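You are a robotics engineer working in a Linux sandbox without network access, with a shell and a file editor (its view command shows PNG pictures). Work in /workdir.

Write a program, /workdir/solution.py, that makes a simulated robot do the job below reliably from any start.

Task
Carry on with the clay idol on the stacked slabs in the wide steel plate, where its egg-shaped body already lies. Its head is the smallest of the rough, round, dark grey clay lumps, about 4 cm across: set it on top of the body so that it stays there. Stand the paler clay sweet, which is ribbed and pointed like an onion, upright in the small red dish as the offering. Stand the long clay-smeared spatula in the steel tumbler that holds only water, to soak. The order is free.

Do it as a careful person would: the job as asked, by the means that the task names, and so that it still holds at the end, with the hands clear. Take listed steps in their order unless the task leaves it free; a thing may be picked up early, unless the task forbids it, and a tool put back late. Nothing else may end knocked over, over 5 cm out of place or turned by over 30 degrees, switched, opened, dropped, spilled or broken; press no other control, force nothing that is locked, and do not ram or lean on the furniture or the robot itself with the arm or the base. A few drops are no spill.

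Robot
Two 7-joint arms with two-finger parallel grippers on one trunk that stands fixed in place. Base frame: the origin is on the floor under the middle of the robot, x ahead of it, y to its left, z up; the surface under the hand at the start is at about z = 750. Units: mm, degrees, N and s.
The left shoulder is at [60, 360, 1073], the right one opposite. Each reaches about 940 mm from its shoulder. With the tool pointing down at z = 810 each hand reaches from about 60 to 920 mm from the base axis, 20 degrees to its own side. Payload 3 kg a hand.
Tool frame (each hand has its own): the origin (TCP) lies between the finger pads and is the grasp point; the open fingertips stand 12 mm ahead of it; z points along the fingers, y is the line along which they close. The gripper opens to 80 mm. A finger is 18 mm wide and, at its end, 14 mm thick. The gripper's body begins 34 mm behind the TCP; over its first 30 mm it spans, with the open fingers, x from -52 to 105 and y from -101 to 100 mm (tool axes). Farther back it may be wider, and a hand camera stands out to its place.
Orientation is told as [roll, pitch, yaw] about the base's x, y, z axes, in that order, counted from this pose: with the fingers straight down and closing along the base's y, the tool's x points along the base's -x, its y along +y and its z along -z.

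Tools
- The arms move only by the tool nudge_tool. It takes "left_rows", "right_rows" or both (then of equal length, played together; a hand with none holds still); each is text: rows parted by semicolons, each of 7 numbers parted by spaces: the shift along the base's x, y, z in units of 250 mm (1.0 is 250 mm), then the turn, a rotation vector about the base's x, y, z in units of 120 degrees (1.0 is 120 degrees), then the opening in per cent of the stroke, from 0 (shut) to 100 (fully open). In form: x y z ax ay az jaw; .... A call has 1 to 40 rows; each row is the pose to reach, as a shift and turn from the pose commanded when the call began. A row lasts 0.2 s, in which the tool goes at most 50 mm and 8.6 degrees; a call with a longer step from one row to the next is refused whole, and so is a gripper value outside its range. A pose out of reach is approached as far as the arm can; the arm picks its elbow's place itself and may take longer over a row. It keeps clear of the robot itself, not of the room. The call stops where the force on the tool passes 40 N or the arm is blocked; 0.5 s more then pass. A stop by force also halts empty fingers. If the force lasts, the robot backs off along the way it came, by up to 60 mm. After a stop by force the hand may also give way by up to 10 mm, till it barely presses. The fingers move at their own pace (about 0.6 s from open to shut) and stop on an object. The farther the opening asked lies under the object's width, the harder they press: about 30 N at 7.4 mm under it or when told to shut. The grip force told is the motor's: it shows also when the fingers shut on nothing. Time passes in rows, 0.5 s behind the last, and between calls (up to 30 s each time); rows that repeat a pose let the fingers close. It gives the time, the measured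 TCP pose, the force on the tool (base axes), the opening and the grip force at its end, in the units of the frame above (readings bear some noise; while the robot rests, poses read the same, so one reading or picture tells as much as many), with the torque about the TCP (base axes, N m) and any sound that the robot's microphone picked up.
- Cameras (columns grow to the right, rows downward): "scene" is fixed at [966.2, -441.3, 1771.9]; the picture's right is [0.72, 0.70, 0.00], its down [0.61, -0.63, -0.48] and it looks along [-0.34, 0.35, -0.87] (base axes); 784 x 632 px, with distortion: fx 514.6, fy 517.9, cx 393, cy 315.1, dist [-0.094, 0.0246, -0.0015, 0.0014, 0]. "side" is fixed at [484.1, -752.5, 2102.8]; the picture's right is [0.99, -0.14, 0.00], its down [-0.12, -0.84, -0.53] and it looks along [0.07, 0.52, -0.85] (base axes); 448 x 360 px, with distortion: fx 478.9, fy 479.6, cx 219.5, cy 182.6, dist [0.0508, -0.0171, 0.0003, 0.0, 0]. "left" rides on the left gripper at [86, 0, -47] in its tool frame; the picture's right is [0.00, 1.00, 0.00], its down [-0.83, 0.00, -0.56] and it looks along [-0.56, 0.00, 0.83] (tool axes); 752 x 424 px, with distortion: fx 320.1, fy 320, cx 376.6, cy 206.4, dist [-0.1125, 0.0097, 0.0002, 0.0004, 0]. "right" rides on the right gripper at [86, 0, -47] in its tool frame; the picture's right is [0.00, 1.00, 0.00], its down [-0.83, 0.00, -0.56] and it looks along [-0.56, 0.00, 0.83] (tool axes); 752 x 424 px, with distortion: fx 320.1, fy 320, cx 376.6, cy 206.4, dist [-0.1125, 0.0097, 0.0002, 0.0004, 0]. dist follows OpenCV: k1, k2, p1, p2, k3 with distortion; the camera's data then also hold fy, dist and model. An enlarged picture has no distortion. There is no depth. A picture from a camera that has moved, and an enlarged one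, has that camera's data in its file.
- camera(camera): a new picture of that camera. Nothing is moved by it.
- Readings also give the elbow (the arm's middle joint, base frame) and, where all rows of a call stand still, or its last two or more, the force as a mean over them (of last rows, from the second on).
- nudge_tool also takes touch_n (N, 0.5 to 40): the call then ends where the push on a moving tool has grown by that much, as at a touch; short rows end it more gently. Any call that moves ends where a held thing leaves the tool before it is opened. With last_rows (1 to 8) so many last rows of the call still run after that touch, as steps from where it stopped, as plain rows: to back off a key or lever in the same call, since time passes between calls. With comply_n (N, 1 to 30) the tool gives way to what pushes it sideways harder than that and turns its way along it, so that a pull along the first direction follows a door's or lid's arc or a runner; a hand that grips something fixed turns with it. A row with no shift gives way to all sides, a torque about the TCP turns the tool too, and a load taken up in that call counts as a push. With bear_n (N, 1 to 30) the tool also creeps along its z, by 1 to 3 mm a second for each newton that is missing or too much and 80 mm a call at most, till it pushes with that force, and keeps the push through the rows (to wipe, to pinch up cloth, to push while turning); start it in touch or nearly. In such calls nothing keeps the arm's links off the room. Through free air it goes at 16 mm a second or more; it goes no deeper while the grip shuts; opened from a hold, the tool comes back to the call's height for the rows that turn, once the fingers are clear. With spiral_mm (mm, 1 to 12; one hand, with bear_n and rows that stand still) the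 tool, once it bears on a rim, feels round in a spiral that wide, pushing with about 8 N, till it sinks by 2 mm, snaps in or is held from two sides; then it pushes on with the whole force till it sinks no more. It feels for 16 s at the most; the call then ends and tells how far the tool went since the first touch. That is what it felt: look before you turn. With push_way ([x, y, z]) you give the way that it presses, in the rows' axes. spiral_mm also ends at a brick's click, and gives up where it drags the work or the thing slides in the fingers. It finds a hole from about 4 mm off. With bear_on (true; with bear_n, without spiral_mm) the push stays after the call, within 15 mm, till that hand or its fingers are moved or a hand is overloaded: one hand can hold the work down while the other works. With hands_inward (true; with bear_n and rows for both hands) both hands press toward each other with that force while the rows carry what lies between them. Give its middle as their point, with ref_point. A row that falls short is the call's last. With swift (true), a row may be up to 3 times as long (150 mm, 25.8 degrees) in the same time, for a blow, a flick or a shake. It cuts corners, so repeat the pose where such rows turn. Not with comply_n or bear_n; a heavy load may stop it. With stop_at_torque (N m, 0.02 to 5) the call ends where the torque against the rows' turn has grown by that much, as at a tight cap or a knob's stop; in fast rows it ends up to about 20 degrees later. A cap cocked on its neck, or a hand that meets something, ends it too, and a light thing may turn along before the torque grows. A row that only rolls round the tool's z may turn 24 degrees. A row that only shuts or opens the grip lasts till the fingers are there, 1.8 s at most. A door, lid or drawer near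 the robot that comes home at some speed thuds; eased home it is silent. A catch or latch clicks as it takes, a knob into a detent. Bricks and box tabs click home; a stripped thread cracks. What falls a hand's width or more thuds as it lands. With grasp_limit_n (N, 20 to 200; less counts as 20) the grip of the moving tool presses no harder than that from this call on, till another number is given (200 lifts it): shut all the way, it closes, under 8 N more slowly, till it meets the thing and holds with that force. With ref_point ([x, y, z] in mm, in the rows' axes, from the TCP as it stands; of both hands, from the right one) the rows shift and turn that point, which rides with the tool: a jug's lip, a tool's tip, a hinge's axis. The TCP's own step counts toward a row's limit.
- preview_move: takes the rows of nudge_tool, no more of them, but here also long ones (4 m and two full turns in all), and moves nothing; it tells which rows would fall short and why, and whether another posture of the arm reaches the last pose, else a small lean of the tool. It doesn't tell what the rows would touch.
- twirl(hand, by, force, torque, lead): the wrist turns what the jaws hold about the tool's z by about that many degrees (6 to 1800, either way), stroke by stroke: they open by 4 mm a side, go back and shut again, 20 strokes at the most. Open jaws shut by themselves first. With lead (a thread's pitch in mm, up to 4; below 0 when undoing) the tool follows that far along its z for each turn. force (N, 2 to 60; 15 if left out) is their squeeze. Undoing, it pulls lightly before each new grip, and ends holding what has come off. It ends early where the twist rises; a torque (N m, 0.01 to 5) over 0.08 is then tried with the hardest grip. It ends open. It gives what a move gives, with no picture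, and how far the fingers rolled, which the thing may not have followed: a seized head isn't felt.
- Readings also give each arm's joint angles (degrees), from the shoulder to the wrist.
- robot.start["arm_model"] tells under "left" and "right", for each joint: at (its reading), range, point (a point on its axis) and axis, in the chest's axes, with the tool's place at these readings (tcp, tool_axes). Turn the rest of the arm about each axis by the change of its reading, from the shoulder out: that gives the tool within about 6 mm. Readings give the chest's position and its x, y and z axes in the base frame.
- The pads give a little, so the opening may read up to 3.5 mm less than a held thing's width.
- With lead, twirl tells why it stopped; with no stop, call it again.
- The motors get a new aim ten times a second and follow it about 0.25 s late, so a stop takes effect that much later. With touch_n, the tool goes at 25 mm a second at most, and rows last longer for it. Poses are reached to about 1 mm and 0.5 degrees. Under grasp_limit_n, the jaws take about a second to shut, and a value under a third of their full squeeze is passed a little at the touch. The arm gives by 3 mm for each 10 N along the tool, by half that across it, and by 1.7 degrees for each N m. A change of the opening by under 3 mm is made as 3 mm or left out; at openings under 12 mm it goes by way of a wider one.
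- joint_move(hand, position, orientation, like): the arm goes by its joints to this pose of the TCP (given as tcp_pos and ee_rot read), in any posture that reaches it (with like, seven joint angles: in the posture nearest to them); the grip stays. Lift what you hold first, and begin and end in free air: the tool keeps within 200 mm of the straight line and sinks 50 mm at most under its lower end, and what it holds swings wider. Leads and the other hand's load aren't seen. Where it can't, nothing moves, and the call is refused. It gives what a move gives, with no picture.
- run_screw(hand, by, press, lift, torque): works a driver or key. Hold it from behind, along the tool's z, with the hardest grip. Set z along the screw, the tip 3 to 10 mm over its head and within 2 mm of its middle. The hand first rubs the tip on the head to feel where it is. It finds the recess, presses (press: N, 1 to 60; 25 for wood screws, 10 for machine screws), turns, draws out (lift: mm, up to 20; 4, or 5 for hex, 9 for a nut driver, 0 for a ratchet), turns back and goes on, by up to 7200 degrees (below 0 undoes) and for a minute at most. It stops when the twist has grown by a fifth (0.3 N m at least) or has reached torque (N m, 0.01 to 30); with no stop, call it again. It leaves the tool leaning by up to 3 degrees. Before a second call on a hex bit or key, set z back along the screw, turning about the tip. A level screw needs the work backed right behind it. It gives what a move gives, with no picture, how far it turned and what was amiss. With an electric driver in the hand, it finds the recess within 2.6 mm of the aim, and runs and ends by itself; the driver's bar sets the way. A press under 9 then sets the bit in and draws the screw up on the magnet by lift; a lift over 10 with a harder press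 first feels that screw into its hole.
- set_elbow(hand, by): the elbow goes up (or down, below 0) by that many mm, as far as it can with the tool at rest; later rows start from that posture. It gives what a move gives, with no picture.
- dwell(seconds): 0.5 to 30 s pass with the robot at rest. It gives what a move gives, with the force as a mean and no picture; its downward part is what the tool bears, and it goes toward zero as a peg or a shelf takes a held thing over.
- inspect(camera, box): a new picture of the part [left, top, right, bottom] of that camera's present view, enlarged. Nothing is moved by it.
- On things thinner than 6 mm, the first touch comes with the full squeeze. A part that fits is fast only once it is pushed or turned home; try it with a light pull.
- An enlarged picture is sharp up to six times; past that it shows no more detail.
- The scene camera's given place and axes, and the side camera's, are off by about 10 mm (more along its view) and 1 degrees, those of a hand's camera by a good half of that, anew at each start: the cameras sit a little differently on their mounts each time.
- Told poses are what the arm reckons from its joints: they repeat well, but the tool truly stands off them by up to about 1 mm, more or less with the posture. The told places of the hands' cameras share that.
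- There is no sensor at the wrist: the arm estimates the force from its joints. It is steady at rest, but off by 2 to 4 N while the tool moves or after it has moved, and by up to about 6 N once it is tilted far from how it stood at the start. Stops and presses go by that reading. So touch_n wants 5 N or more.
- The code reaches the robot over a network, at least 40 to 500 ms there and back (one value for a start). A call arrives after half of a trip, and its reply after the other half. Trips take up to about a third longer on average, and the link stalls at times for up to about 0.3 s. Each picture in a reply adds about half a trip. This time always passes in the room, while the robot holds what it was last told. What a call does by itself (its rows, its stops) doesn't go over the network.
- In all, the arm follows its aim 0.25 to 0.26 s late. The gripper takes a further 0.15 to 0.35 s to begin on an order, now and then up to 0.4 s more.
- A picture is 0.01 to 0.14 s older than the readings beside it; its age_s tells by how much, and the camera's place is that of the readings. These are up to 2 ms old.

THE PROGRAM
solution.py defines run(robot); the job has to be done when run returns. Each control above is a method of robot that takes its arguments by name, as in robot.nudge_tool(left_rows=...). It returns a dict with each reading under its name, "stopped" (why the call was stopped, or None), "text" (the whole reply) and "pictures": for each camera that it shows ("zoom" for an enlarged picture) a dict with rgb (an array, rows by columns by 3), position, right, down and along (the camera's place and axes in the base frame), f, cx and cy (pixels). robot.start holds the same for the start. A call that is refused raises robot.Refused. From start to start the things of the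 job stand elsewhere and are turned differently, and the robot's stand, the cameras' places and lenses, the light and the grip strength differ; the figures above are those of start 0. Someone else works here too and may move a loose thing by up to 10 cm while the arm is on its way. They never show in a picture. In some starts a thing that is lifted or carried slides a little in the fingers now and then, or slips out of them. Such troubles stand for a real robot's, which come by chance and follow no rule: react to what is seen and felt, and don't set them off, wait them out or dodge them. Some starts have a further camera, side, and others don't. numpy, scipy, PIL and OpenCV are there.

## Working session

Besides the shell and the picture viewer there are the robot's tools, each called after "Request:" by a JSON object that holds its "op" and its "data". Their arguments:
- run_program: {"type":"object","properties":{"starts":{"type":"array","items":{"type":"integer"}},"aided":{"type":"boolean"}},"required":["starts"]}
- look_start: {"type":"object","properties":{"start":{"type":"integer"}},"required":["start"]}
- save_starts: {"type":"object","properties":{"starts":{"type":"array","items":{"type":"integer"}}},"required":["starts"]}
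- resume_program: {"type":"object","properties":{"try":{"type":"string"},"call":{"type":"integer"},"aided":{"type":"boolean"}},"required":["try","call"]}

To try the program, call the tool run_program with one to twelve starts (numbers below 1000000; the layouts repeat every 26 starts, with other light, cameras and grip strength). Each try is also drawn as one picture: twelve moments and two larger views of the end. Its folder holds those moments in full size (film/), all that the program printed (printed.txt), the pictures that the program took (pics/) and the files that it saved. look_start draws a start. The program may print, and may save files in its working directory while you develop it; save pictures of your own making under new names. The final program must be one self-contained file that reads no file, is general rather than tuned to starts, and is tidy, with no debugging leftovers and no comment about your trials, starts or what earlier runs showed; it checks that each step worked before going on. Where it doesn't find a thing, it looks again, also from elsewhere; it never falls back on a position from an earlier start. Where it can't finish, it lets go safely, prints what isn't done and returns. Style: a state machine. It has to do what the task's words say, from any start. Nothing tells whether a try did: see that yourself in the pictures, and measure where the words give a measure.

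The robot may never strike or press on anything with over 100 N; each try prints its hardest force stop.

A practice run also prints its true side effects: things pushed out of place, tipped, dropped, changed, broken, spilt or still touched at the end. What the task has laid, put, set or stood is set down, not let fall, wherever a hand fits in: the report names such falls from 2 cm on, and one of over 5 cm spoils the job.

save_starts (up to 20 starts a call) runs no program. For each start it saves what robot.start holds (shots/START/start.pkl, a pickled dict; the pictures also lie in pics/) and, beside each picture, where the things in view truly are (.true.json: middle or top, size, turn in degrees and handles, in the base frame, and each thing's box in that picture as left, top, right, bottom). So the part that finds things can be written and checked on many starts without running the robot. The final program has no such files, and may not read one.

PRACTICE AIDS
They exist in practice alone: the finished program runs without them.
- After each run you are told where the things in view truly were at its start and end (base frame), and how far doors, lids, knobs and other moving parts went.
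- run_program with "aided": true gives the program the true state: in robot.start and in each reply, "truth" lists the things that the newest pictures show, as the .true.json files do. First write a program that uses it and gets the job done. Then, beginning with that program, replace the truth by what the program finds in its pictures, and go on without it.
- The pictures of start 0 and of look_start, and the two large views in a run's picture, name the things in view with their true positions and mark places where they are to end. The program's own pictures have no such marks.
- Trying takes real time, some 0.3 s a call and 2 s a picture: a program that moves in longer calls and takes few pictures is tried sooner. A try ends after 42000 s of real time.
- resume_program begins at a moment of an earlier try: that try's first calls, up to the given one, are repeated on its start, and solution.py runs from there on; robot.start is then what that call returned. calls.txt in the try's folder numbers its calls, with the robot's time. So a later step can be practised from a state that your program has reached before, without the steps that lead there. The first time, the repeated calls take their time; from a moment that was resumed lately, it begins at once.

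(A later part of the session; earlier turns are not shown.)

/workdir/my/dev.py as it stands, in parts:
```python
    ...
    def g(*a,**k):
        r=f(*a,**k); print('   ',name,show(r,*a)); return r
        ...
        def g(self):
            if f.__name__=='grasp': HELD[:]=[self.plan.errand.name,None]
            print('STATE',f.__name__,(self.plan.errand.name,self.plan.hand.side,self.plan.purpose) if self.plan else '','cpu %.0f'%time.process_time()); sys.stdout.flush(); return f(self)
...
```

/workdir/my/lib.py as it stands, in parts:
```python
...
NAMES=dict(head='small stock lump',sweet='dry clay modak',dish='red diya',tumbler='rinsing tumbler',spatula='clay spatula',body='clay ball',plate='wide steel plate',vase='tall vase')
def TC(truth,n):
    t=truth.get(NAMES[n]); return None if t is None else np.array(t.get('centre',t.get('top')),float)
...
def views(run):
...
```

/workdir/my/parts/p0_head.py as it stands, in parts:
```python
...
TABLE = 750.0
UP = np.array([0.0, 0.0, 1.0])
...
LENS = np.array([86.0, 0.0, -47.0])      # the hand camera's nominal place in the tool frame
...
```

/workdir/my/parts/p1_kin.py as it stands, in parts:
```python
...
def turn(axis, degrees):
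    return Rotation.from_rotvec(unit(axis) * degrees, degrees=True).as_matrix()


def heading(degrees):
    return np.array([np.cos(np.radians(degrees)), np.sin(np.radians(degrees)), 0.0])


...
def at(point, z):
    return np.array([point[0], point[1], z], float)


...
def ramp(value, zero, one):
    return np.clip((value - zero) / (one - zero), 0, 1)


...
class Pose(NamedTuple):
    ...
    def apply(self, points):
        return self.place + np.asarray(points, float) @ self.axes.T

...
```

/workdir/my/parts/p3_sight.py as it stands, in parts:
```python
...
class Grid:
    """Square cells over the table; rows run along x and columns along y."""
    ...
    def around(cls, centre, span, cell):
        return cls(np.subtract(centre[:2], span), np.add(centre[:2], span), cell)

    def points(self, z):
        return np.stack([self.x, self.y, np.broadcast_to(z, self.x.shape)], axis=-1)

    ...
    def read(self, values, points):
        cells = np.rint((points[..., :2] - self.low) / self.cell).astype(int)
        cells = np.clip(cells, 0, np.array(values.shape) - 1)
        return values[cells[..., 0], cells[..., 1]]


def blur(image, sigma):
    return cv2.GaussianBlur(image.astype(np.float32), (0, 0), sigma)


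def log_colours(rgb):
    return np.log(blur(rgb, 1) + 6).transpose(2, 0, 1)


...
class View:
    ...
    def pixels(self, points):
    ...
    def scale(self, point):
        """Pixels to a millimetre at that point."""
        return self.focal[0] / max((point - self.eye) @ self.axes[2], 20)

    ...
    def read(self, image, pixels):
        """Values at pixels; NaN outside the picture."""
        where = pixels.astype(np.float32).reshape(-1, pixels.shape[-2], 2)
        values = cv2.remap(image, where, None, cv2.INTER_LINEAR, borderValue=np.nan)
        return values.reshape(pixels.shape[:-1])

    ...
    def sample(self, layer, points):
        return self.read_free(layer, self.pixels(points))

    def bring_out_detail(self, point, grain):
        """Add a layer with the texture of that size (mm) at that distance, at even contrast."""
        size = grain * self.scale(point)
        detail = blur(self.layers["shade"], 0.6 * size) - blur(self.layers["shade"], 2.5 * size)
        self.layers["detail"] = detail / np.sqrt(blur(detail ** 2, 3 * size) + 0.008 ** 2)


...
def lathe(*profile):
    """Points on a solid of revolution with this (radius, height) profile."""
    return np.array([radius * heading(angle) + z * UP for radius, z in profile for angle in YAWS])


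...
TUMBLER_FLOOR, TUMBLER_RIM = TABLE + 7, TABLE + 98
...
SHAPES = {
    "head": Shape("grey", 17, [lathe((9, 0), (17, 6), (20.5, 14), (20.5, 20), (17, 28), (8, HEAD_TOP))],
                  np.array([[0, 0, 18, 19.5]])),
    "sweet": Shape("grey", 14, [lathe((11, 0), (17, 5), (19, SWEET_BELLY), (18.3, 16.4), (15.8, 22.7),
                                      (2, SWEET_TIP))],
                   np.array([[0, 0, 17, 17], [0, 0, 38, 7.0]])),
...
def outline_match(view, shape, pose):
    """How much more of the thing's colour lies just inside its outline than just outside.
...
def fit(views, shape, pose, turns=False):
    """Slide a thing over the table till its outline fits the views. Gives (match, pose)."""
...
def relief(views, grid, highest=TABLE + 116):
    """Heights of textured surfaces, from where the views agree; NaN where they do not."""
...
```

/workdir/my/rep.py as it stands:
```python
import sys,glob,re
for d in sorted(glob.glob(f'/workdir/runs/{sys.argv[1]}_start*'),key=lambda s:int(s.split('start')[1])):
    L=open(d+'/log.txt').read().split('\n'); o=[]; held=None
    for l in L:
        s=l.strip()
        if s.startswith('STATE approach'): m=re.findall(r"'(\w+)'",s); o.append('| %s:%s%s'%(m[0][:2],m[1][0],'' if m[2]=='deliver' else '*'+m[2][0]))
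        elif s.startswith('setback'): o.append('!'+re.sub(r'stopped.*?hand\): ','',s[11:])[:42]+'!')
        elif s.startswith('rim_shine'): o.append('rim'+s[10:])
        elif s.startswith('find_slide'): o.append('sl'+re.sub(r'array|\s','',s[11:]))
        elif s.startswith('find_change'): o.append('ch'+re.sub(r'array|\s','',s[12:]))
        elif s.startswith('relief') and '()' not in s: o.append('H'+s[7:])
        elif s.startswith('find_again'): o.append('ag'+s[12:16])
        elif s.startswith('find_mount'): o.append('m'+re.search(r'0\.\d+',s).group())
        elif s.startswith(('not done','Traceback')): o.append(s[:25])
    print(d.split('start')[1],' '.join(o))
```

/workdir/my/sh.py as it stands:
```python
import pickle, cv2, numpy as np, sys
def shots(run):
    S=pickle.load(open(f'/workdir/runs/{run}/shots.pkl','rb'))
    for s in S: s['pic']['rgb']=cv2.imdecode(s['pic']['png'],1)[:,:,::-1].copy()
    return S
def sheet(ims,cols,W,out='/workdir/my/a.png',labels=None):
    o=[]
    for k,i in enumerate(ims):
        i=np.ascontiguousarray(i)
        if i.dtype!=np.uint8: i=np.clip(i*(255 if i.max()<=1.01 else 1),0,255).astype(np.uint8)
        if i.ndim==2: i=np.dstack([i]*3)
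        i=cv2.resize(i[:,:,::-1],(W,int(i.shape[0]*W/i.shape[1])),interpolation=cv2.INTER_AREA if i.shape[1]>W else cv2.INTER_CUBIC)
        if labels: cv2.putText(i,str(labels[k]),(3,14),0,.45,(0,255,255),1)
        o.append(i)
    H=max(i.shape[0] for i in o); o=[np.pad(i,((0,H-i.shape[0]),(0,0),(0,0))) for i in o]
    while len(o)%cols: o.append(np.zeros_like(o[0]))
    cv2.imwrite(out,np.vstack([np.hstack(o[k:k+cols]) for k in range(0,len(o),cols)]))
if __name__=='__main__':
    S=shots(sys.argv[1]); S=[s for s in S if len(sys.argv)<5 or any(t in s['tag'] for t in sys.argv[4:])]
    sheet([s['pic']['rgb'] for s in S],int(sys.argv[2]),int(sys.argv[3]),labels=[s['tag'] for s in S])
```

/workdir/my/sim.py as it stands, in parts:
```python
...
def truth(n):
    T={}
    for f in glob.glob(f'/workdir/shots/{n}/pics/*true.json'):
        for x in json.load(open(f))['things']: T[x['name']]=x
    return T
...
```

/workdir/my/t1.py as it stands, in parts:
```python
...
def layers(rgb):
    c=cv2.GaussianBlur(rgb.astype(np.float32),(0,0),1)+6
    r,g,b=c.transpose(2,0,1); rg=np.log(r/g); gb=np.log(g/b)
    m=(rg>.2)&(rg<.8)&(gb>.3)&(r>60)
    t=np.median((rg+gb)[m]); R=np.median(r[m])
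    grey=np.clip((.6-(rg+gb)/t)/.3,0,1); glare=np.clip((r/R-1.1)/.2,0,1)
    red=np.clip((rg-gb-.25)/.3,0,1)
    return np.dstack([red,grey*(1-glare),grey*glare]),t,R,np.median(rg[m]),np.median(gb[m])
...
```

Request:
{"op": "run_program", "data": {"starts": [43,44,45,46,48,49,50,51], "aided": true}}

```text
start 43: the program ran to its end; ended at 390 s after 260 calls; force stops 0; side effects: none; picture: runs/017_start43/film.png
truly, at the start (base frame, mm): small stock lump middle [445.0, 30.0, 766.0]; clay ball middle [730.0, 106.0, 797.0]; dry clay modak middle [429.0, 112.0, 772.0], turned 75.0 degrees; red diya top [312.0, -290.0, 756.0], turned -75.0 degrees; clay spatula middle [491.0, 415.0, 765.0], turned -102.0 degrees; rinsing tumbler middle [342.0, 72.0, 799.0], turned 28.0 degrees; yellow flower bunch middle [809.0, 521.0, 1105.0], turned -90.0 degrees; string lights lead middle [428.0, 635.0, 1170.0]; string lights plug middle [350.0, 635.0, 1110.0], turned 0.0 degrees; socket switch middle [350.0, 633.0, 1022.0], turned to 8.0 degrees (shut -8.0, open 8.0); newspaper sheet middle [675.0, -245.0, 750.0], its own corners [[532.0, -92.0, 750.0], [548.0, -412.0, 751.0], [818.0, -398.0, 750.0], [801.0, -78.0, 751.0]], 100% lying open; tall vase middle [809.0, 538.0, 963.0], turned -90.0 degrees; small steel bowl middle [668.0, 398.0, 768.0], turned -90.0 degrees
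truly, at the end (base frame, mm): small stock lump middle [730.0, 108.0, 832.0]; clay ball middle [730.0, 106.0, 796.0]; dry clay modak middle [309.0, -290.0, 778.0], turned 20.0 degrees; red diya top [312.0, -290.0, 756.0], turned -74.0 degrees; clay spatula middle [354.0, -127.0, 765.0], turned -169.0 degrees; rinsing tumbler middle [342.0, 72.0, 799.0], turned 28.0 degrees; string lights lead middle [428.0, 635.0, 1170.0]; string lights plug middle [350.0, 635.0, 1110.0], turned 0.0 degrees; socket switch middle [350.0, 633.0, 1022.0], turned to 8.0 degrees (shut -8.0, open 8.0); yellow flower bunch middle [809.0, 521.0, 1105.0], turned -90.0 degrees
truly, parts that move: socket switch turns from -8 (shut) to 8 (open) degrees: 8 at the start, 8 to 8 on the way, 8 at the end; wheel head turns from 0 (shut) to 360 (open) degrees: 0 at the start, 0 to 0 on the way, 0 at the end; right table drawer slides from 0 (shut) to 320 (open) mm: 0 at the start, 0 to 0 on the way, 0 at the end; press lid turns from 0 (shut) to 105 (open) degrees: -0 at the start, -0 to -0 on the way, -0 at the end
setback in grasp: stopped in row 2 (left hand): the held thing left the tool; the commanded pose is now the me
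not done: the spatula does not stand in the tumbler

start 44: the program ran to its end; ended at 297 s after 196 calls; force stops 0; side effects: none; picture: runs/017_start44/film.png
truly, at the start (base frame, mm): small stock lump middle [445.0, -70.0, 766.0]; clay ball middle [730.0, 6.0, 797.0]; dry clay modak middle [325.0, 224.0, 772.0], turned 23.0 degrees; red diya top [449.0, -487.0, 756.0], turned -20.0 degrees; clay spatula middle [454.0, 339.0, 765.0], turned 49.0 degrees; rinsing tumbler middle [431.0, -2.0, 799.0], turned 21.0 degrees; yellow flower bunch middle [809.0, 421.0, 1105.0], turned -90.0 degrees; string lights lead middle [428.0, 535.0, 1170.0]; small steel bowl middle [668.0, 298.0, 768.0], turned -90.0 degrees; string lights plug middle [350.0, 535.0, 1110.0], turned 0.0 degrees; socket switch middle [350.0, 533.0, 1022.0], turned to 8.0 degrees (shut -8.0, open 8.0); tall vase middle [809.0, 438.0, 963.0], turned -90.0 degrees; small clay slab middle [730.0, 6.0, 774.0]; large clay slab middle [732.0, 24.0, 761.0]; wide steel plate middle [721.0, 25.0, 759.0], turned -90.0 degrees; newspaper sheet middle [675.0, -345.0, 750.0], its own corners [[532.0, -192.0, 750.0], [548.0, -512.0, 751.0], [818.0, -498.0, 750.0], [801.0, -178.0, 751.0]], 100% lying open
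truly, at the end (base frame, mm): small stock lump middle [729.0, 8.0, 832.0]; clay ball middle [730.0, 6.0, 796.0]; dry clay modak middle [449.0, -487.0, 778.0], turned -56.0 degrees; red diya top [449.0, -487.0, 756.0], turned -20.0 degrees; clay spatula middle [411.0, 15.0, 846.0], turned -45.0 degrees; rinsing tumbler middle [431.0, -2.0, 799.0], turned 21.0 degrees; string lights lead middle [428.0, 535.0, 1170.0]; string lights plug middle [350.0, 535.0, 1110.0], turned 0.0 degrees; socket switch middle [350.0, 533.0, 1022.0], turned to 8.0 degrees (shut -8.0, open 8.0); yellow flower bunch middle [809.0, 421.0, 1105.0], turned -90.0 degrees
truly, parts that move: socket switch turns from -8 (shut) to 8 (open) degrees: 8 at the start, 8 to 8 on the way, 8 at the end; left table drawer slides from 0 (shut) to 320 (open) mm: 0 at the start, 0 to 0 on the way, 0 at the end; wheel head turns from 0 (shut) to 360 (open) degrees: 0 at the start, 0 to 0 on the way, 0 at the end; right table drawer slides from 0 (shut) to 320 (open) mm: 0 at the start, 0 to 0 on the way, 0 at the end; press lid turns from 0 (shut) to 105 (open) degrees: -0 at the start, -0 to -0 on the way, -0 at the end

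start 45: the program ran to its end; ended at 393 s after 243 calls; force stops 0; side effects: modak tipped; picture: runs/017_start45/film.png
truly, at the start (base frame, mm): small stock lump middle [445.0, -70.0, 766.0]; clay ball middle [730.0, 6.0, 797.0]; dry clay modak middle [464.0, 78.0, 772.0], turned -85.0 degrees; red diya top [407.0, -480.0, 756.0], turned 35.0 degrees; clay spatula middle [471.0, 301.0, 765.0], turned -76.0 degrees; rinsing tumbler middle [354.0, -26.0, 799.0], turned 147.0 degrees; small steel bowl middle [668.0, 298.0, 768.0], turned -90.0 degrees; string lights lead middle [428.0, 535.0, 1170.0]; string lights plug middle [350.0, 535.0, 1110.0], turned 0.0 degrees; socket switch middle [350.0, 533.0, 1022.0], turned to 8.0 degrees (shut -8.0, open 8.0); newspaper sheet middle [675.0, -345.0, 750.0], its own corners [[532.0, -192.0, 750.0], [548.0, -512.0, 751.0], [818.0, -498.0, 750.0], [801.0, -178.0, 751.0]], 100% lying open; small clay slab middle [730.0, 6.0, 774.0]; wide steel plate middle [721.0, 25.0, 759.0], turned -90.0 degrees; large clay slab middle [732.0, 24.0, 761.0]; yellow flower bunch middle [809.0, 421.0, 1105.0], turned -90.0 degrees; wheel head middle [680.0, -625.0, 815.0], turned to 0.0 degrees (shut 0.0, open 360.0)
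truly, at the end (base frame, mm): small stock lump middle [728.0, 11.0, 832.0]; clay ball middle [730.0, 6.0, 796.0]; dry clay modak middle [546.0, 73.0, 763.0], turned -173.0 degrees; red diya top [407.0, -480.0, 756.0], turned 35.0 degrees; clay spatula middle [329.0, -34.0, 845.0], turned 17.0 degrees; rinsing tumbler middle [354.0, -26.0, 799.0], turned 147.0 degrees; string lights lead middle [428.0, 535.0, 1170.0]; string lights plug middle [350.0, 535.0, 1110.0], turned 0.0 degrees; socket switch middle [350.0, 533.0, 1022.0], turned to 8.0 degrees (shut -8.0, open 8.0); yellow flower bunch middle [809.0, 421.0, 1105.0], turned -90.0 degrees
truly, parts that move: socket switch turns from -8 (shut) to 8 (open) degrees: 8 at the start, 8 to 8 on the way, 8 at the end; wheel head turns from 0 (shut) to 360 (open) degrees: 0 at the start, 0 to 0 on the way, 0 at the end; press lid turns from 0 (shut) to 105 (open) degrees: -0 at the start, -0 to -0 on the way, -0 at the end
setback in grasp: stopped in row 3 (right hand): the held thing left the tool; the commanded pose is now the m
not done: the sweet does not stand in the red dish

start 46: the program ran to its end; ended at 276 s after 186 calls; force stops 0; side effects: none; picture: runs/017_start46/film.png
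truly, at the start (base frame, mm): small stock lump middle [445.0, -70.0, 766.0]; clay ball middle [730.0, 6.0, 797.0]; dry clay modak middle [497.0, 246.0, 772.0], turned -52.0 degrees; red diya top [397.0, -313.0, 756.0], turned 28.0 degrees; clay spatula middle [337.0, 236.0, 765.0], turned 169.0 degrees; rinsing tumbler middle [460.0, 3.0, 799.0], turned -112.0 degrees; string lights lead middle [428.0, 535.0, 1170.0]; string lights plug middle [350.0, 535.0, 1110.0], turned 0.0 degrees; socket switch middle [350.0, 533.0, 1022.0], turned to 8.0 degrees (shut -8.0, open 8.0); yellow flower bunch middle [809.0, 421.0, 1105.0], turned -90.0 degrees; small steel bowl middle [668.0, 298.0, 768.0], turned -90.0 degrees; red lamp dish middle [397.0, -313.0, 762.0], turned 28.0 degrees; tall vase middle [809.0, 438.0, 963.0], turned -90.0 degrees; newspaper sheet middle [675.0, -345.0, 750.0], its own corners [[532.0, -192.0, 750.0], [548.0, -512.0, 751.0], [818.0, -498.0, 750.0], [801.0, -178.0, 751.0]], 100% lying open; small clay slab middle [730.0, 6.0, 774.0]
truly, at the end (base frame, mm): small stock lump middle [729.0, 7.0, 832.0]; clay ball middle [730.0, 6.0, 796.0]; dry clay modak middle [395.0, -312.0, 778.0], turned -97.0 degrees; red diya top [397.0, -313.0, 756.0], turned 28.0 degrees; clay spatula middle [434.0, -5.0, 845.0], turned 18.0 degrees; rinsing tumbler middle [460.0, 3.0, 799.0], turned -112.0 degrees; string lights lead middle [428.0, 535.0, 1170.0]; string lights plug middle [350.0, 535.0, 1110.0], turned 0.0 degrees; socket switch middle [350.0, 533.0, 1022.0], turned to 8.0 degrees (shut -8.0, open 8.0); yellow flower bunch middle [809.0, 421.0, 1105.0], turned -90.0 degrees
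truly, parts that move: socket switch turns from -8 (shut) to 8 (open) degrees: 8 at the start, 8 to 8 on the way, 8 at the end; wheel head turns from 0 (shut) to 360 (open) degrees: 0 at the start, 0 to 0 on the way, 0 at the end

start 48: the program ran to its end; ended at 262 s after 180 calls; force stops 0; side effects: none; picture: runs/017_start48/film.png
truly, at the start (base frame, mm): small stock lump middle [395.0, -20.0, 766.0]; clay ball middle [680.0, 56.0, 797.0]; dry clay modak middle [289.0, 108.0, 772.0], turned 75.0 degrees; red diya top [357.0, -429.0, 756.0], turned -171.0 degrees; clay spatula middle [276.0, 250.0, 765.0], turned 107.0 degrees; rinsing tumbler middle [342.0, -149.0, 799.0], turned -89.0 degrees; yellow flower bunch middle [759.0, 471.0, 1105.0], turned -90.0 degrees; small steel bowl middle [618.0, 348.0, 768.0], turned -90.0 degrees; tall vase middle [759.0, 488.0, 963.0], turned -90.0 degrees; string lights lead middle [378.0, 585.0, 1170.0]; newspaper sheet middle [625.0, -295.0, 750.0], its own corners [[482.0, -142.0, 750.0], [498.0, -462.0, 751.0], [768.0, -448.0, 750.0], [751.0, -128.0, 751.0]], 100% lying open; small clay slab middle [680.0, 56.0, 774.0]; large clay slab middle [682.0, 74.0, 761.0]; wide steel plate middle [671.0, 75.0, 759.0], turned -90.0 degrees; string lights plug middle [300.0, 585.0, 1110.0], turned 0.0 degrees; socket switch middle [300.0, 583.0, 1022.0], turned to 8.0 degrees (shut -8.0, open 8.0)
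truly, at the end (base frame, mm): small stock lump middle [682.0, 56.0, 832.0]; clay ball middle [680.0, 56.0, 796.0]; dry clay modak middle [356.0, -427.0, 778.0], turned -38.0 degrees; red diya top [357.0, -429.0, 756.0], turned -171.0 degrees; clay spatula middle [361.0, -168.0, 846.0], turned 135.0 degrees; rinsing tumbler middle [342.0, -149.0, 799.0], turned -89.0 degrees; string lights lead middle [378.0, 585.0, 1170.0]; string lights plug middle [300.0, 585.0, 1110.0], turned 0.0 degrees; yellow flower bunch middle [759.0, 471.0, 1105.0], turned -90.0 degrees; socket switch middle [300.0, 583.0, 1022.0], turned to 8.0 degrees (shut -8.0, open 8.0)
truly, parts that move: socket switch turns from -8 (shut) to 8 (open) degrees: 8 at the start, 8 to 8 on the way, 8 at the end; wheel head turns from 0 (shut) to 360 (open) degrees: 0 at the start, 0 to 0 on the way, 0 at the end; press lid turns from 0 (shut) to 105 (open) degrees: -0 at the start, -0 to -0 on the way, -0 at the end

start 49: the program ran to its end; ended at 257 s after 179 calls; force stops 0; side effects: none; picture: runs/017_start49/film.png
truly, at the start (base frame, mm): small stock lump middle [445.0, -20.0, 766.0]; clay ball middle [730.0, 56.0, 797.0]; dry clay modak middle [315.0, 72.0, 772.0], turned -104.0 degrees; red diya top [290.0, -162.0, 756.0], turned 89.0 degrees; clay spatula middle [435.0, 288.0, 765.0], turned -27.0 degrees; rinsing tumbler middle [354.0, -358.0, 799.0], turned 129.0 degrees; yellow flower bunch middle [809.0, 471.0, 1105.0], turned -90.0 degrees; tall vase middle [809.0, 488.0, 963.0], turned -90.0 degrees; small steel bowl middle [668.0, 348.0, 768.0], turned -90.0 degrees; string lights lead middle [428.0, 585.0, 1170.0]; newspaper sheet middle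 [675.0, -295.0, 750.0], its own corners [[532.0, -142.0, 750.0], [549.0, -462.0, 751.0], [818.0, -448.0, 750.0], [801.0, -128.0, 751.0]], 100% lying open; string lights plug middle [350.0, 585.0, 1110.0], turned 0.0 degrees; small clay slab middle [730.0, 56.0, 774.0]; socket switch middle [350.0, 583.0, 1022.0], turned to 8.0 degrees (shut -8.0, open 8.0); large clay slab middle [732.0, 74.0, 761.0]; wide steel plate middle [721.0, 76.0, 759.0], turned -90.0 degrees
truly, at the end (base frame, mm): small stock lump middle [733.0, 55.0, 832.0]; clay ball middle [730.0, 56.0, 796.0]; dry clay modak middle [287.0, -162.0, 778.0], turned -147.0 degrees; red diya top [290.0, -162.0, 756.0], turned 89.0 degrees; clay spatula middle [327.0, -359.0, 845.0], turned 0.0 degrees; rinsing tumbler middle [354.0, -358.0, 799.0], turned 130.0 degrees; string lights lead middle [428.0, 585.0, 1170.0]; string lights plug middle [350.0, 585.0, 1110.0], turned 0.0 degrees; socket switch middle [350.0, 583.0, 1022.0], turned to 8.0 degrees (shut -8.0, open 8.0); yellow flower bunch middle [809.0, 471.0, 1105.0], turned -90.0 degrees
truly, parts that move: socket switch turns from -8 (shut) to 8 (open) degrees: 8 at the start, 8 to 8 on the way, 8 at the end; wheel head turns from 0 (shut) to 360 (open) degrees: 0 at the start, 0 to 0 on the way, 0 at the end; left table drawer slides from 0 (shut) to 320 (open) mm: 0 at the start, 0 to 0 on the way, 0 at the end

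start 50: the program ran to its end; ended at 394 s after 218 calls; force stops 0; side effects: none; picture: runs/017_start50/film.png
truly, at the start (base frame, mm): small stock lump middle [445.0, -70.0, 766.0]; clay ball middle [730.0, 6.0, 797.0]; dry clay modak middle [306.0, 169.0, 772.0], turned 98.0 degrees; red diya top [416.0, -300.0, 756.0], turned 133.0 degrees; clay spatula middle [336.0, 401.0, 765.0], turned -143.0 degrees; rinsing tumbler middle [332.0, -124.0, 799.0], turned 176.0 degrees; string lights lead middle [428.0, 535.0, 1170.0]; string lights plug middle [350.0, 535.0, 1110.0], turned 0.0 degrees; yellow flower bunch middle [809.0, 421.0, 1105.0], turned -90.0 degrees; socket switch middle [350.0, 533.0, 1022.0], turned to 8.0 degrees (shut -8.0, open 8.0); small steel bowl middle [668.0, 298.0, 768.0], turned -90.0 degrees; tall vase middle [809.0, 438.0, 963.0], turned -90.0 degrees; red lamp dish middle [416.0, -300.0, 762.0], turned 133.0 degrees; newspaper sheet middle [675.0, -345.0, 750.0], its own corners [[532.0, -192.0, 750.0], [549.0, -512.0, 751.0], [818.0, -498.0, 750.0], [801.0, -178.0, 751.0]], 100% lying open; small clay slab middle [730.0, 6.0, 774.0]; wide steel plate middle [721.0, 26.0, 759.0], turned -90.0 degrees
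truly, at the end (base frame, mm): small stock lump middle [732.0, 5.0, 832.0]; clay ball middle [730.0, 6.0, 796.0]; dry clay modak middle [414.0, -299.0, 778.0], turned 38.0 degrees; red diya top [416.0, -300.0, 756.0], turned 133.0 degrees; clay spatula middle [346.0, -146.0, 845.0], turned 121.0 degrees; rinsing tumbler middle [332.0, -124.0, 799.0], turned 176.0 degrees; string lights lead middle [428.0, 535.0, 1170.0]; string lights plug middle [350.0, 535.0, 1110.0], turned 0.0 degrees; socket switch middle [350.0, 533.0, 1022.0], turned to 8.0 degrees (shut -8.0, open 8.0); yellow flower bunch middle [809.0, 421.0, 1105.0], turned -90.0 degrees
truly, parts that move: socket switch turns from -8 (shut) to 8 (open) degrees: 8 at the start, 8 to 8 on the way, 8 at the end; wheel head turns from 0 (shut) to 360 (open) degrees: 0 at the start, 0 to 0 on the way, 0 at the end; left table drawer slides from 0 (shut) to 320 (open) mm: 0 at the start, 0 to 0 on the way, 0 at the end

start 51: the program ran to its end; ended at 466 s after 249 calls; force stops 0; side effects: none; picture: runs/017_start51/film.png
truly, at the start (base frame, mm): small stock lump middle [395.0, -20.0, 766.0]; clay ball middle [680.0, 56.0, 797.0]; dry clay modak middle [374.0, 196.0, 772.0], turned -126.0 degrees; red diya top [425.0, -471.0, 756.0], turned -4.0 degrees; clay spatula middle [434.0, 412.0, 765.0], turned -39.0 degrees; rinsing tumbler middle [399.0, -185.0, 799.0], turned -17.0 degrees; newspaper sheet middle [625.0, -295.0, 750.0], its own corners [[482.0, -142.0, 750.0], [498.0, -462.0, 751.0], [768.0, -448.0, 750.0], [751.0, -128.0, 751.0]], 100% lying open; yellow flower bunch middle [759.0, 471.0, 1105.0], turned -90.0 degrees; string lights lead middle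 [378.0, 585.0, 1170.0]; string lights plug middle [300.0, 585.0, 1110.0], turned 0.0 degrees; small clay slab middle [680.0, 56.0, 774.0]
truly, at the end (base frame, mm): small stock lump middle [681.0, 54.0, 832.0]; clay ball middle [680.0, 56.0, 796.0]; dry clay modak middle [425.0, -469.0, 778.0], turned 160.0 degrees; red diya top [425.0, -471.0, 756.0], turned -4.0 degrees; clay spatula middle [373.0, -190.0, 846.0], turned 16.0 degrees; rinsing tumbler middle [399.0, -185.0, 799.0], turned -17.0 degrees; string lights lead middle [378.0, 585.0, 1170.0]; string lights plug middle [300.0, 585.0, 1110.0], turned 0.0 degrees; yellow flower bunch middle [759.0, 471.0, 1105.0], turned -90.0 degrees; socket switch middle [300.0, 583.0, 1022.0], turned to 8.0 degrees (shut -8.0, open 8.0)
truly, parts that move: wheel head turns from 0 (shut) to 360 (open) degrees: 0 at the start, 0 to 0 on the way, 0 at the end; socket switch turns from -8 (shut) to 8 (open) degrees: 8 at the start, 8 to 8 on the way, 8 at the end; press lid turns from 0 (shut) to 105 (open) degrees: -0 at the start, -0 to -0 on the way, -0 at the end
setback in deliver: the tumbler is not around the blade
setback in deliver: the tumbler is not around the blade
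setback in deliver: the tumbler is not around the blade
```

```bash
cd /workdir
python my/rep.py 017; echo == 43; sed -n '/setback in grasp/,$p' runs/017_start43/log.txt | grep -v "pic \|joint\|nudge" | cut -c1-130 | sed 's/stopped in row.*//' | head -40; echo == 45;  grep -B7 -A16 "^setback in grasp" runs/017_start45/log.txt | grep -v "pic \|joint" | cut -c1-170 | sed 's/stopped in row.*//'; sed -n '/setback in grasp/,$p' runs/017_start45/log.txt | grep "scan.*sweet" | head -4 | cut -c1-200
```

```text
43 m0.42 m0.41 | sw:r | he:l ag0.73 H0.0 | sp:l !grasp: the held thing left the tool; the c! | sp:l*r H0.0 H0.0 H0.0 not done: the spatula doe
44 m0.47 m0.42 | sw:r | he:r ag0.83 H0.0 | sp:l sl(0.8,([-0.2,-0.,-9.1])) rim0.33 H958.5
45 m0.45 m0.43 | sw:r !grasp: the held thing left the tool; the c! | he:r ag0.7, H337.5 | sp:l sl(0.8,([5.9,0.,-9.5])) rim0.38 H344.25 not done: the sweet does 
46 m0.45 m0.43 | sw:r | he:r ag0.84 H0.0 | sp:l sl(0.91,([0.5,0.,-0.2])) rim0.37 H879.75
48 m0.45 m0.34 | sw:r | he:l ag0.74 H121.5 | sp:r sl(0.81,([-0.1,-0.,0.2])) rim0.39 H742.5
49 m0.44 m0.43 | sw:r | he:l ag0.75 H0.0 | sp:r sl(0.87,([-0.7,-0.,0.9])) rim0.36 H339.75
50 m0.47 m0.44 | sw:r | he:r ag0.76 H81.0 | sp:l*r | sp:r sl(0.87,([-0.,0.,0.1])) rim0.37 H668.25
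51 m0.47 m0.4 | sw:r | he:l ag0.76 H0.0 | sp:l sl(0.67,([0.,-0.,-0.6])) rim0.14 !deliver: the tumbler is not around the bla! sl(0.85,([-0.2,-0.,0.4])) rim0.06 !deliver: the tumbler is not around the bla! sl(0.85,([-0.4,-0.,0.7])) rim0.07 !deliver: the tumbler is not around the bla! | sp:r sl(0.89,([-0.6,0.,0.8])) rim0.35 H589.5
== 43
setback in grasp: 
STATE recover ('spatula', 'left', 'deliver') cpu 29
STATE calibrate  cpu 29
STATE survey  cpu 29
    scan (['spatula'], [(0.72, 532, 523), (0.68, 532, 524), (0.45, 470, 332), (0.45, 470, 332), (0.35, 544, 640), (0.34, 752, 641)
   NOTE spatula [532. 523. 750.] err [ 1.2 -4.9  0. ]
    scan (['tumbler'], [(0.55, 341, 71), (0.35, 562, -721), (0.28, 442, -893)])
   NOTE tumbler [341.  71. 750.] err (array([-1.2, -1.3]), 0, 0)
STATE seek  cpu 33
STATE choose  cpu 33
STATE approach ('spatula', 'left', 'relay') cpu 36
    scan (['dish'], [])
    scan (['tumbler'], [])
   NOTE spatula [531. 528. 750.] err [1.1 0.3 0.2]
    scan (['dish'], [])
    scan (['tumbler'], [])
STATE grasp ('spatula', 'left', 'relay') cpu 37
      INHAND spatula [47.9  0.6  9.1] 
STATE lay_down ('spatula', 'left', 'relay') cpu 37
   NOTE spatula [ 455. -106.  750.] err [ 1.3 -0.5  1.2]
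STATE survey  cpu 38
    scan (['spatula'], [(0.45, 457, -107), (0.45, 457, -107), (0.29, 251, -150), (0.28, 266, -147), (0.28, 543, -769), (0.24, 722,
    scan (['tumbler'], [(0.55, 341, 70), (0.36, 562, -721), (0.28, 440, -892)])
   NOTE tumbler [341.  70. 750.] err (array([-0.7, -1.5]), 0, 0)
    scan (['spatula'], [(0.48, 456, -108), (0.38, 479, -103), (0.34, 734, 639), (0.34, 541, 639), (0.32, 248, -150), (0.31, 268, -
STATE seek  cpu 45
    relief 0.0
STATE choose  cpu 48
STATE survey  cpu 48
    scan (['spatula'], [(0.45, 456, -108), (0.35, 526, 639), (0.35, 555, 640), (0.34, 736, 640), (0.34, 738, 640), (0.29, 249, -15
    scan (['tumbler'], [(0.56, 341, 70), (0.36, 562, -721), (0.29, 442, -893)])
   NOTE tumbler [341.  70. 750.] err (array([-1. , -2.2]), 0, 0)
    scan (['spatula'], [(0.48, 456, -108), (0.39, 476, -104), (0.34, 743, 640), (0.34, 535, 639), (0.33, 248, -150), (0.31, 269, -
STATE seek  cpu 56
    relief 0.0
STATE choose  cpu 60
STATE survey  cpu 60
    scan (['spatula'], [(0.44, 456, -108), (0.36, 538, 639), (0.35, 508, 638), (0.35, 717, 639), (0.34, 744, 641), (0.29, 249, -15
    scan (['tumbler'], [(0.54, 341, 70), (0.34, 561, -721), (0.28, 442, -892)])
   NOTE tumbler [341.  70. 750.] err (array([-0.9, -2. ]), 0, 0)
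== 45
79.4 nudge right [463.0, 77.7, 771.8] [0.1, -0.1, 105.0] F [0.3, 1.1, 2.0] w 56.1 0.1 {'touch_n': 8.0}  
STATE grasp ('sweet', 'right', 'deliver') cpu 14
81.4 nudge right [462.9, 77.7, 771.7] [0.1, -0.1, 105.0] F [0.3, 1.2, 1.9] w 36.6 23.3 {'grasp_limit_n': 25}  
82.8 nudge right [462.6, 77.8, 783.5] [0.2, -0.1, 105.0] F [0.1, 0.6, -1.5] w 36.6 23.1   
      INHAND sweet [-0.1 -0.4 -0.5] 
84.2 nudge right [463.2, 78.1, 813.8] [0.1, -0.1, 105.0] F [1.0, 0.0, -1.1] w 28.4 0.1  STOP 
      INHAND sweet [ 18.2 -67.5  49.7] SLID
setback in grasp: 
STATE recover ('sweet', 'right', 'deliver') cpu 14
      T dry clay modak [533.  78. 764.] -> [546.  73. 763.] -173.0 113
85.6 nudge right [463.2, 78.0, 813.9] [0.1, -0.1, 105.0] F [1.1, -0.1, -1.0] w 55.8 0.0   
86.8 nudge right [463.1, 78.0, 843.5] [0.1, -0.1, 105.0] F [1.3, -0.6, -0.7] w 55.8 0.1   
88.1 nudge right [462.7, 78.3, 873.4] [0.1, -0.1, 105.0] F [0.3, -0.1, -0.5] w 55.8 0.0   
STATE calibrate  cpu 14
STATE survey  cpu 14
    scan (['sweet'], [(0.51, 448, -66), (0.43, 550, 69), (0.31, 585, 6), (0.27, 484, 253), (0.27, 723, 300), (0.21, 444, 382)])
    scan (['sweet'], [(0.56, 443, -65), (0.55, 319, 28), (0.37, 557, -216)])
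    scan (['sweet'], [(0.69, 546, 66), (0.62, 447, -69), (0.33, 616, 74)])
    scan (['sweet'], [(0.46, 550, 69), (0.34, 649, -764), (0.3, 585, 7), (0.3, 720, 295), (0.28, 722, 311), (0.15, 626, -617)])
```

```bash
cd /workdir; sed -n '/setback in grasp/,$p' runs/017_start45/log.txt | grep -E "scan.*sweet|ribs|pic.*zoom|pic.*look_down|NOTE sweet" | head -12 | cut -c1-120; grep -E "rim_shine|NOTE tumbler|T rinsing" runs/017_start51/log.txt | cut -c1-110 | head -12; cat > /tmp/v.py <<'EOF'
exec(open('/workdir/my/lib.py').read())
def crop(v,p,r):
    c=v.pixels(p); h=int(r*v.scale(p)); im=cv2.getRectSubPix(np.ascontiguousarray(v.rgb),(2*h,2*h),tuple(map(float,c))); return im
ims=[];lab=[]
V=views('017_start43'); S=[v for v in V if v.tag.startswith('survey')][-10:]
p=np.array([354,-127,760.])
S=[v for v in S if np.isfinite(v.sample('grey',p[None,None]))[0,0]][:2]
for v in S: ims+= [crop(v,p,130)]; lab+=['43']
v=S[0]; g=Grid.around(p,130,1.); ims.append(np.nan_to_num(v.sample('grey',g.points(761)))[::-1,::-1]); lab.append('43 grey')
V=views('017_start45'); p=np.array([546,73,763.]); Z=[v for v in V if v.zoom and 'examine' in v.tag and v.truth[NAMES['sweet']].get('tilt',0)>50 and np.isfinite(v.sample('grey',p[None,None]))[0,0]]
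ims.append(crop(Z[0],p,42)); lab.append('45')
V=views('017_start51'); Z=[v for v in V if v.tag.startswith('set_down') and not v.zoom][-8:]
for v in (Z[1],Z[3],Z[5],Z[7]):
    t=at(TC(v.truth,'tumbler'),TABLE); im=v.rgb.copy()
    for q in v.pixels(t+lathe((34,98))): cv2.circle(im,tuple(int(x) for x in q),1,(0,255,0),-1)
    v.rgb=im; ims.append(crop(v,t+98*UP,60)); lab.append('51')
sheet(ims,4,330,labels=lab)
EOF
python /tmp/v.py
```

```text
    scan (['sweet'], [(0.51, 448, -66), (0.43, 550, 69), (0.31, 585, 6), (0.27, 484, 253), (0.27, 723, 300), (0.21, 444,
   pic 25 right  look_down_on
    scan (['sweet'], [(0.56, 443, -65), (0.55, 319, 28), (0.37, 557, -216)])
   pic 26 right zoom examine
    ribs (0.113, array([-31.,  22.,   0.]))
   pic 27 right zoom examine
    ribs (0.201, array([12.,  3., -6.]))
   pic 28 left  look_down_on
    scan (['sweet'], [(0.69, 546, 66), (0.62, 447, -69), (0.33, 616, 74)])
   pic 29 left zoom examine
    ribs (0.021, array([ 1., 39., -1.]))
   NOTE sweet [547.  53. 775.] err (array([ 2. , -0.4]), 118, 113)
   NOTE tumbler [ 398. -189.  750.] err (array([-1.5, -3.9]), 0, 0)
   NOTE tumbler [ 397. -186.  750.] err (array([-1.9, -1.4]), 0, 0)
    rim_shine 0.14
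   NOTE tumbler [ 396. -189.  750.] err (array([-3.1, -4.4]), 0, 0)
    rim_shine 0.06
   NOTE tumbler [ 396. -189.  750.] err (array([-2.5, -4.5]), 0, 0)
    rim_shine 0.07
   NOTE tumbler [ 398. -189.  750.] err (array([-1.3, -3.6]), 0, 0)
   NOTE tumbler [ 397. -186.  750.] err (array([-1.7, -1.1]), 0, 0)
    rim_shine 0.35
```

View /workdir/my/a.png

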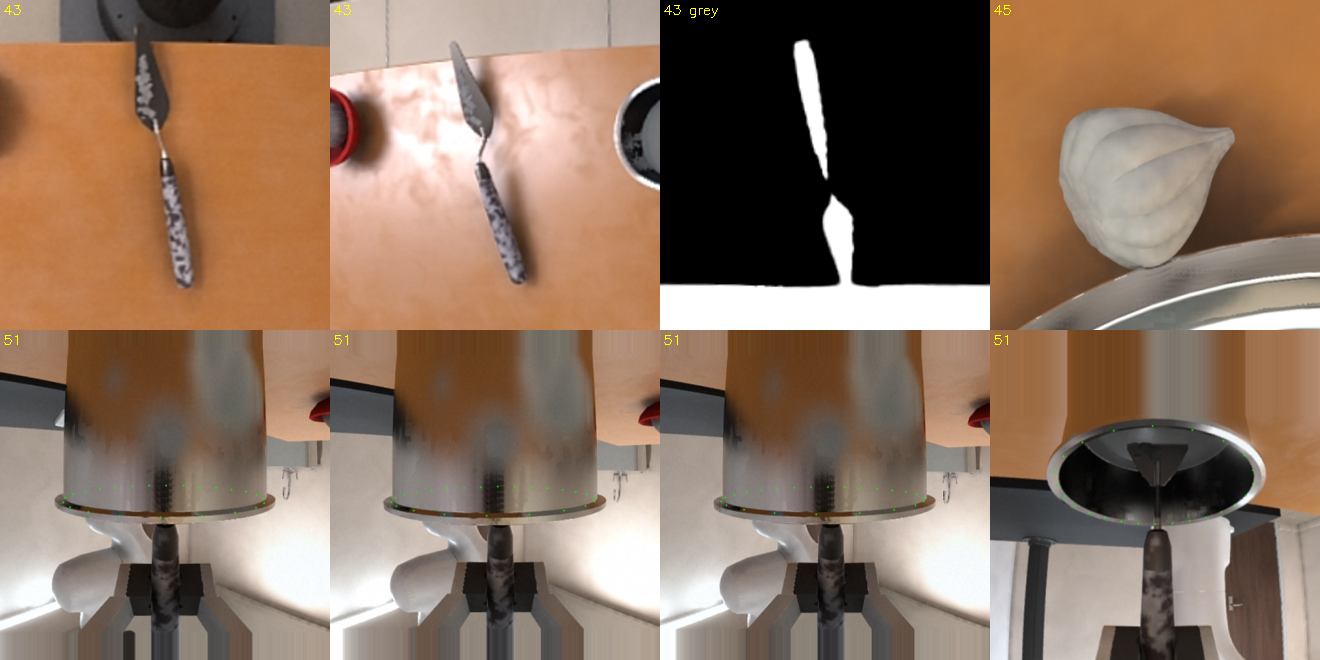

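```bash
cd /workdir
cat > /tmp/v.py <<'EOF'
exec(open('/workdir/my/lib.py').read())
import re
ims=[];lab=[];out=[];HS=[]
for d in sorted(glob.glob('/workdir/runs/01[67]_start*')):
    r=d.split('/')[-1]; V=views(r); L=open(d+'/log.txt').read()
    for k,s in re.findall(r'pic (\d+) \w+ +set_down\n +rim_shine ([\d.]+)',L):
        v=V[int(k)]; out.append((round(v.tool.apply(LENS)[2]-TUMBLER_RIM),float(s)))
    for k in re.findall(r'pic (\d+) \w+ +stereo\n +relief \d',L):
        W=V[int(k)-3:int(k)+1]; T=W[0].truth; t=at(TC(T,'tumbler'),TABLE); HS.append((r,TC(T,'spatula')[2]>800,W,t))
print(sorted(out))
pickle.dump([(r,p,[ (v.__dict__) for v in W],t) for r,p,W,t in HS if 0],open('/tmp/hs.pkl','wb'))
def maps(views,grid,highest=TUMBLER_RIM+115):
    heights = np.arange(TABLE + 4, highest, 1.5)
    for view in views: view.bring_out_detail(at(grid.middle, highest - 66), grid.cell)
    scores = []
    for z in heights:
        seen = np.nan_to_num([view.sample("detail", grid.points(z)) for view in views]); power = (seen ** 2).sum(axis=0)
        agree = (seen.sum(axis=0) ** 2 - power) / (len(views) - 1)
        scores.append(blur(agree, 3) / (blur(power, 3) + 0.1 * len(views)))
    return heights[np.argmax(scores,axis=0)],np.max(scores,axis=0)
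for r,pos,W,t in HS:
    g=Grid.around(t,85,1.5); h,s=maps(W,g)
    a=[int(ndimage.binary_opening((h>TUMBLER_RIM+40)&(s>k),iterations=2).sum()*2.25) for k in(.5,.6,.7)]
    print(r[9:],'+' if pos else '-',a,end='; ')
    if r[9:] in('45','41','48'):
        ims+=[W[0].rgb[:,164:588],np.dstack([np.clip((h-TABLE)/210,0,1),(h>TUMBLER_RIM+40)*1.,np.zeros_like(h)])*(s>.5)[...,None]]; lab+=[r[9:]+('+' if pos else '-')]*2
sheet(ims[:8],8,190,labels=lab)
EOF
python /tmp/v.py
```

```text
[(-9, 0.14), (-7, 0.06), (-7, 0.07), (5, 0.38), (10, 0.33), (14, 0.39), (15, 0.37), (20, 0.42), (30, 0.39), (31, 0.35), (31, 0.37), (31, 0.37), (31, 0.38), (31, 0.38), (31, 0.39), (31, 0.4), (32, 0.36), (32, 0.4), (42, 0.35), (47, 0.35)]
26 + [596, 411, 47]; 27 + [702, 373, 40]; 31 + [897, 562, 180]; 35 + [1073, 443, 40]; 36 + [812, 594, 258]; 37 + [765, 472, 94]; 38 + [726, 452, 0]; 39 + [742, 571, 184]; 40 + [837, 688, 312]; 41 + [405, 103, 0]; 43 - [29, 0, 0]; 43 - [0, 0, 0]; 43 - [0, 0, 0]; 43 - [0, 0, 0]; 44 - [0, 0, 0]; 44 + [969, 787, 427]; 45 - [312, 195, 0]; 45 + [497, 137, 0]; 46 - [0, 0, 0]; 46 + [909, 742, 443]; 48 - [420, 0, 0]; 48 + [778, 562, 254]; 49 - [274, 0, 0]; 49 + [533, 193, 0]; 50 - [213, 0, 0]; 50 + [942, 490, 121]; 51 - [0, 0, 0]; 51 + [603, 432, 60]; 
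```

View /workdir/my/a.png

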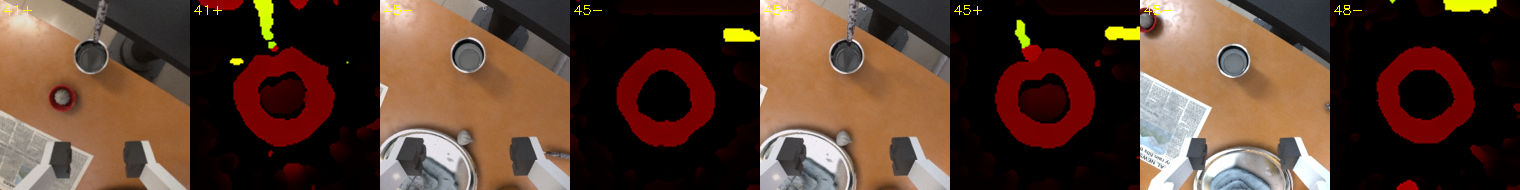

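```bash
cd /workdir; cat > /tmp/v.py <<'EOF'
exec(open('/workdir/my/lib.py').read())
import re
def handle_share(views, place):
    grid = Grid.around(place, 66, 1.5)
    heights = relief(views, grid, TUMBLER_RIM + 100)
    out = np.arange(38, 58.0)
    rays = np.array([grid.read(heights, place + out[:, None] * heading(yaw)) for yaw in range(0, 360, 3)])
    return max((np.abs(rays - TUMBLER_RIM - slope * (out - 22)) < 12).mean(axis=1).max() for slope in np.arange(1.4, 3, 0.2))
def linear(rgb): return (blur(rgb,1)/255).transpose(2,0,1)**2.2
res={n:[] for n in('head','sweet','spatula')}
for d in sorted(glob.glob('/workdir/runs/01[67]_start*')):
    r=d.split('/')[-1]; V=views(r); L=open(d+'/log.txt').read()
    for k in re.findall(r'pic (\d+) \w+ +stereo\n +relief \d',L):
        W=V[int(k)-3:int(k)+1]; T=W[0].truth; t=at(TC(T,'tumbler'),TABLE); print(r[9:]+('+' if TC(T,'spatula')[2]>800 else '-'),round(handle_share(W,t),2),end='; ')
    S=[v for v in V if v.tag.startswith('survey')]
    for W in ([S[:5]]+([S[-10:-5]] if r[9:]=='43' else [])):
        T=W[-1].truth; row={}
        for new in (0,1):
            if new:
                for v in W:
                    R,G,B=linear(v.rgb); lr,lg,lb=log_colours(v.rgb); top=(lr-lg>.2)&(lr-lg<.8)&(lg-lb>.25)&(lr>4.1)
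                    v.layers['grey']=v.layers['grey']*ramp((R-B)/np.median((R-B)[top]),0.6,0.3)
            for n in res:
                c=TC(T,n)
                if c is None: continue
                P=Pose(at(c,TABLE))
                if n=='spatula': ax=turn(UP,T[NAMES[n]]['yaw']); P=Pose(at(c,TABLE)-102*ax[:,0],ax)
                m,P=fit(W,SHAPES[n],P); row.setdefault(n,[]).append(int(100*m))
                if r[9:]=='43' and n=='spatula': print('\n43',[round(outline_match(v,SHAPES[n],P),2) for v in W])
        for n in row: res[n].append('%d>%d'%tuple(row[n]))
print()
for n in res: print(n,' '.join(res[n]))
EOF
python /tmp/v.py 2>&1 | sed 's/np.float32//g; s/np.float64//g'
```

```text
26+ 1.0; 27+ 1.0; 31+ 1.0; 35+ 1.0; 36+ 1.0; 37+ 1.0; 38+ 1.0; 39+ 1.0; 40+ 0.95; 41+ 0.7; 43- 0.0; 43- 0.0; 43- 0.0; 43- 0.0; 
43 [(0.68), (0.73), nan, (0.85), (0.73)]

43 [(0.73), (0.84), nan, (0.88), (0.77)]

43 [(0.73), (0.16), (0.75), (0.13), nan]

43 [(0.68), (0.28), (0.74), (0.24), nan]
44- 0.0; 44+ 1.0; 45- 0.0; 45+ 1.0; 46- 0.0; 46+ 1.0; 48- 0.0; 48+ 1.0; 49- 0.0; 49+ 1.0; 50- 0.4; 50+ 1.0; 51- 0.0; 51+ 1.0; 
head 55>58 62>63 67>70 59>66 55>59 65>69 72>78 62>63 59>64 73>76 65>70 0>0 42>43 60>60 52>55 58>63 66>72 58>63 60>64
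sweet 70>80 55>60 85>89 78>77 65>68 75>82 64>78 74>73 76>78 85>84 78>81 51>52 80>82 62>60 72>75 67>74 67>79 76>78 80>84
spatula 88>88 62>64 76>77 81>81 63>64 81>82 76>77 76>76 72>75 83>84 75>80 44>48 78>80 73>73 63>63 80>81 74>74 80>80 83>85
```

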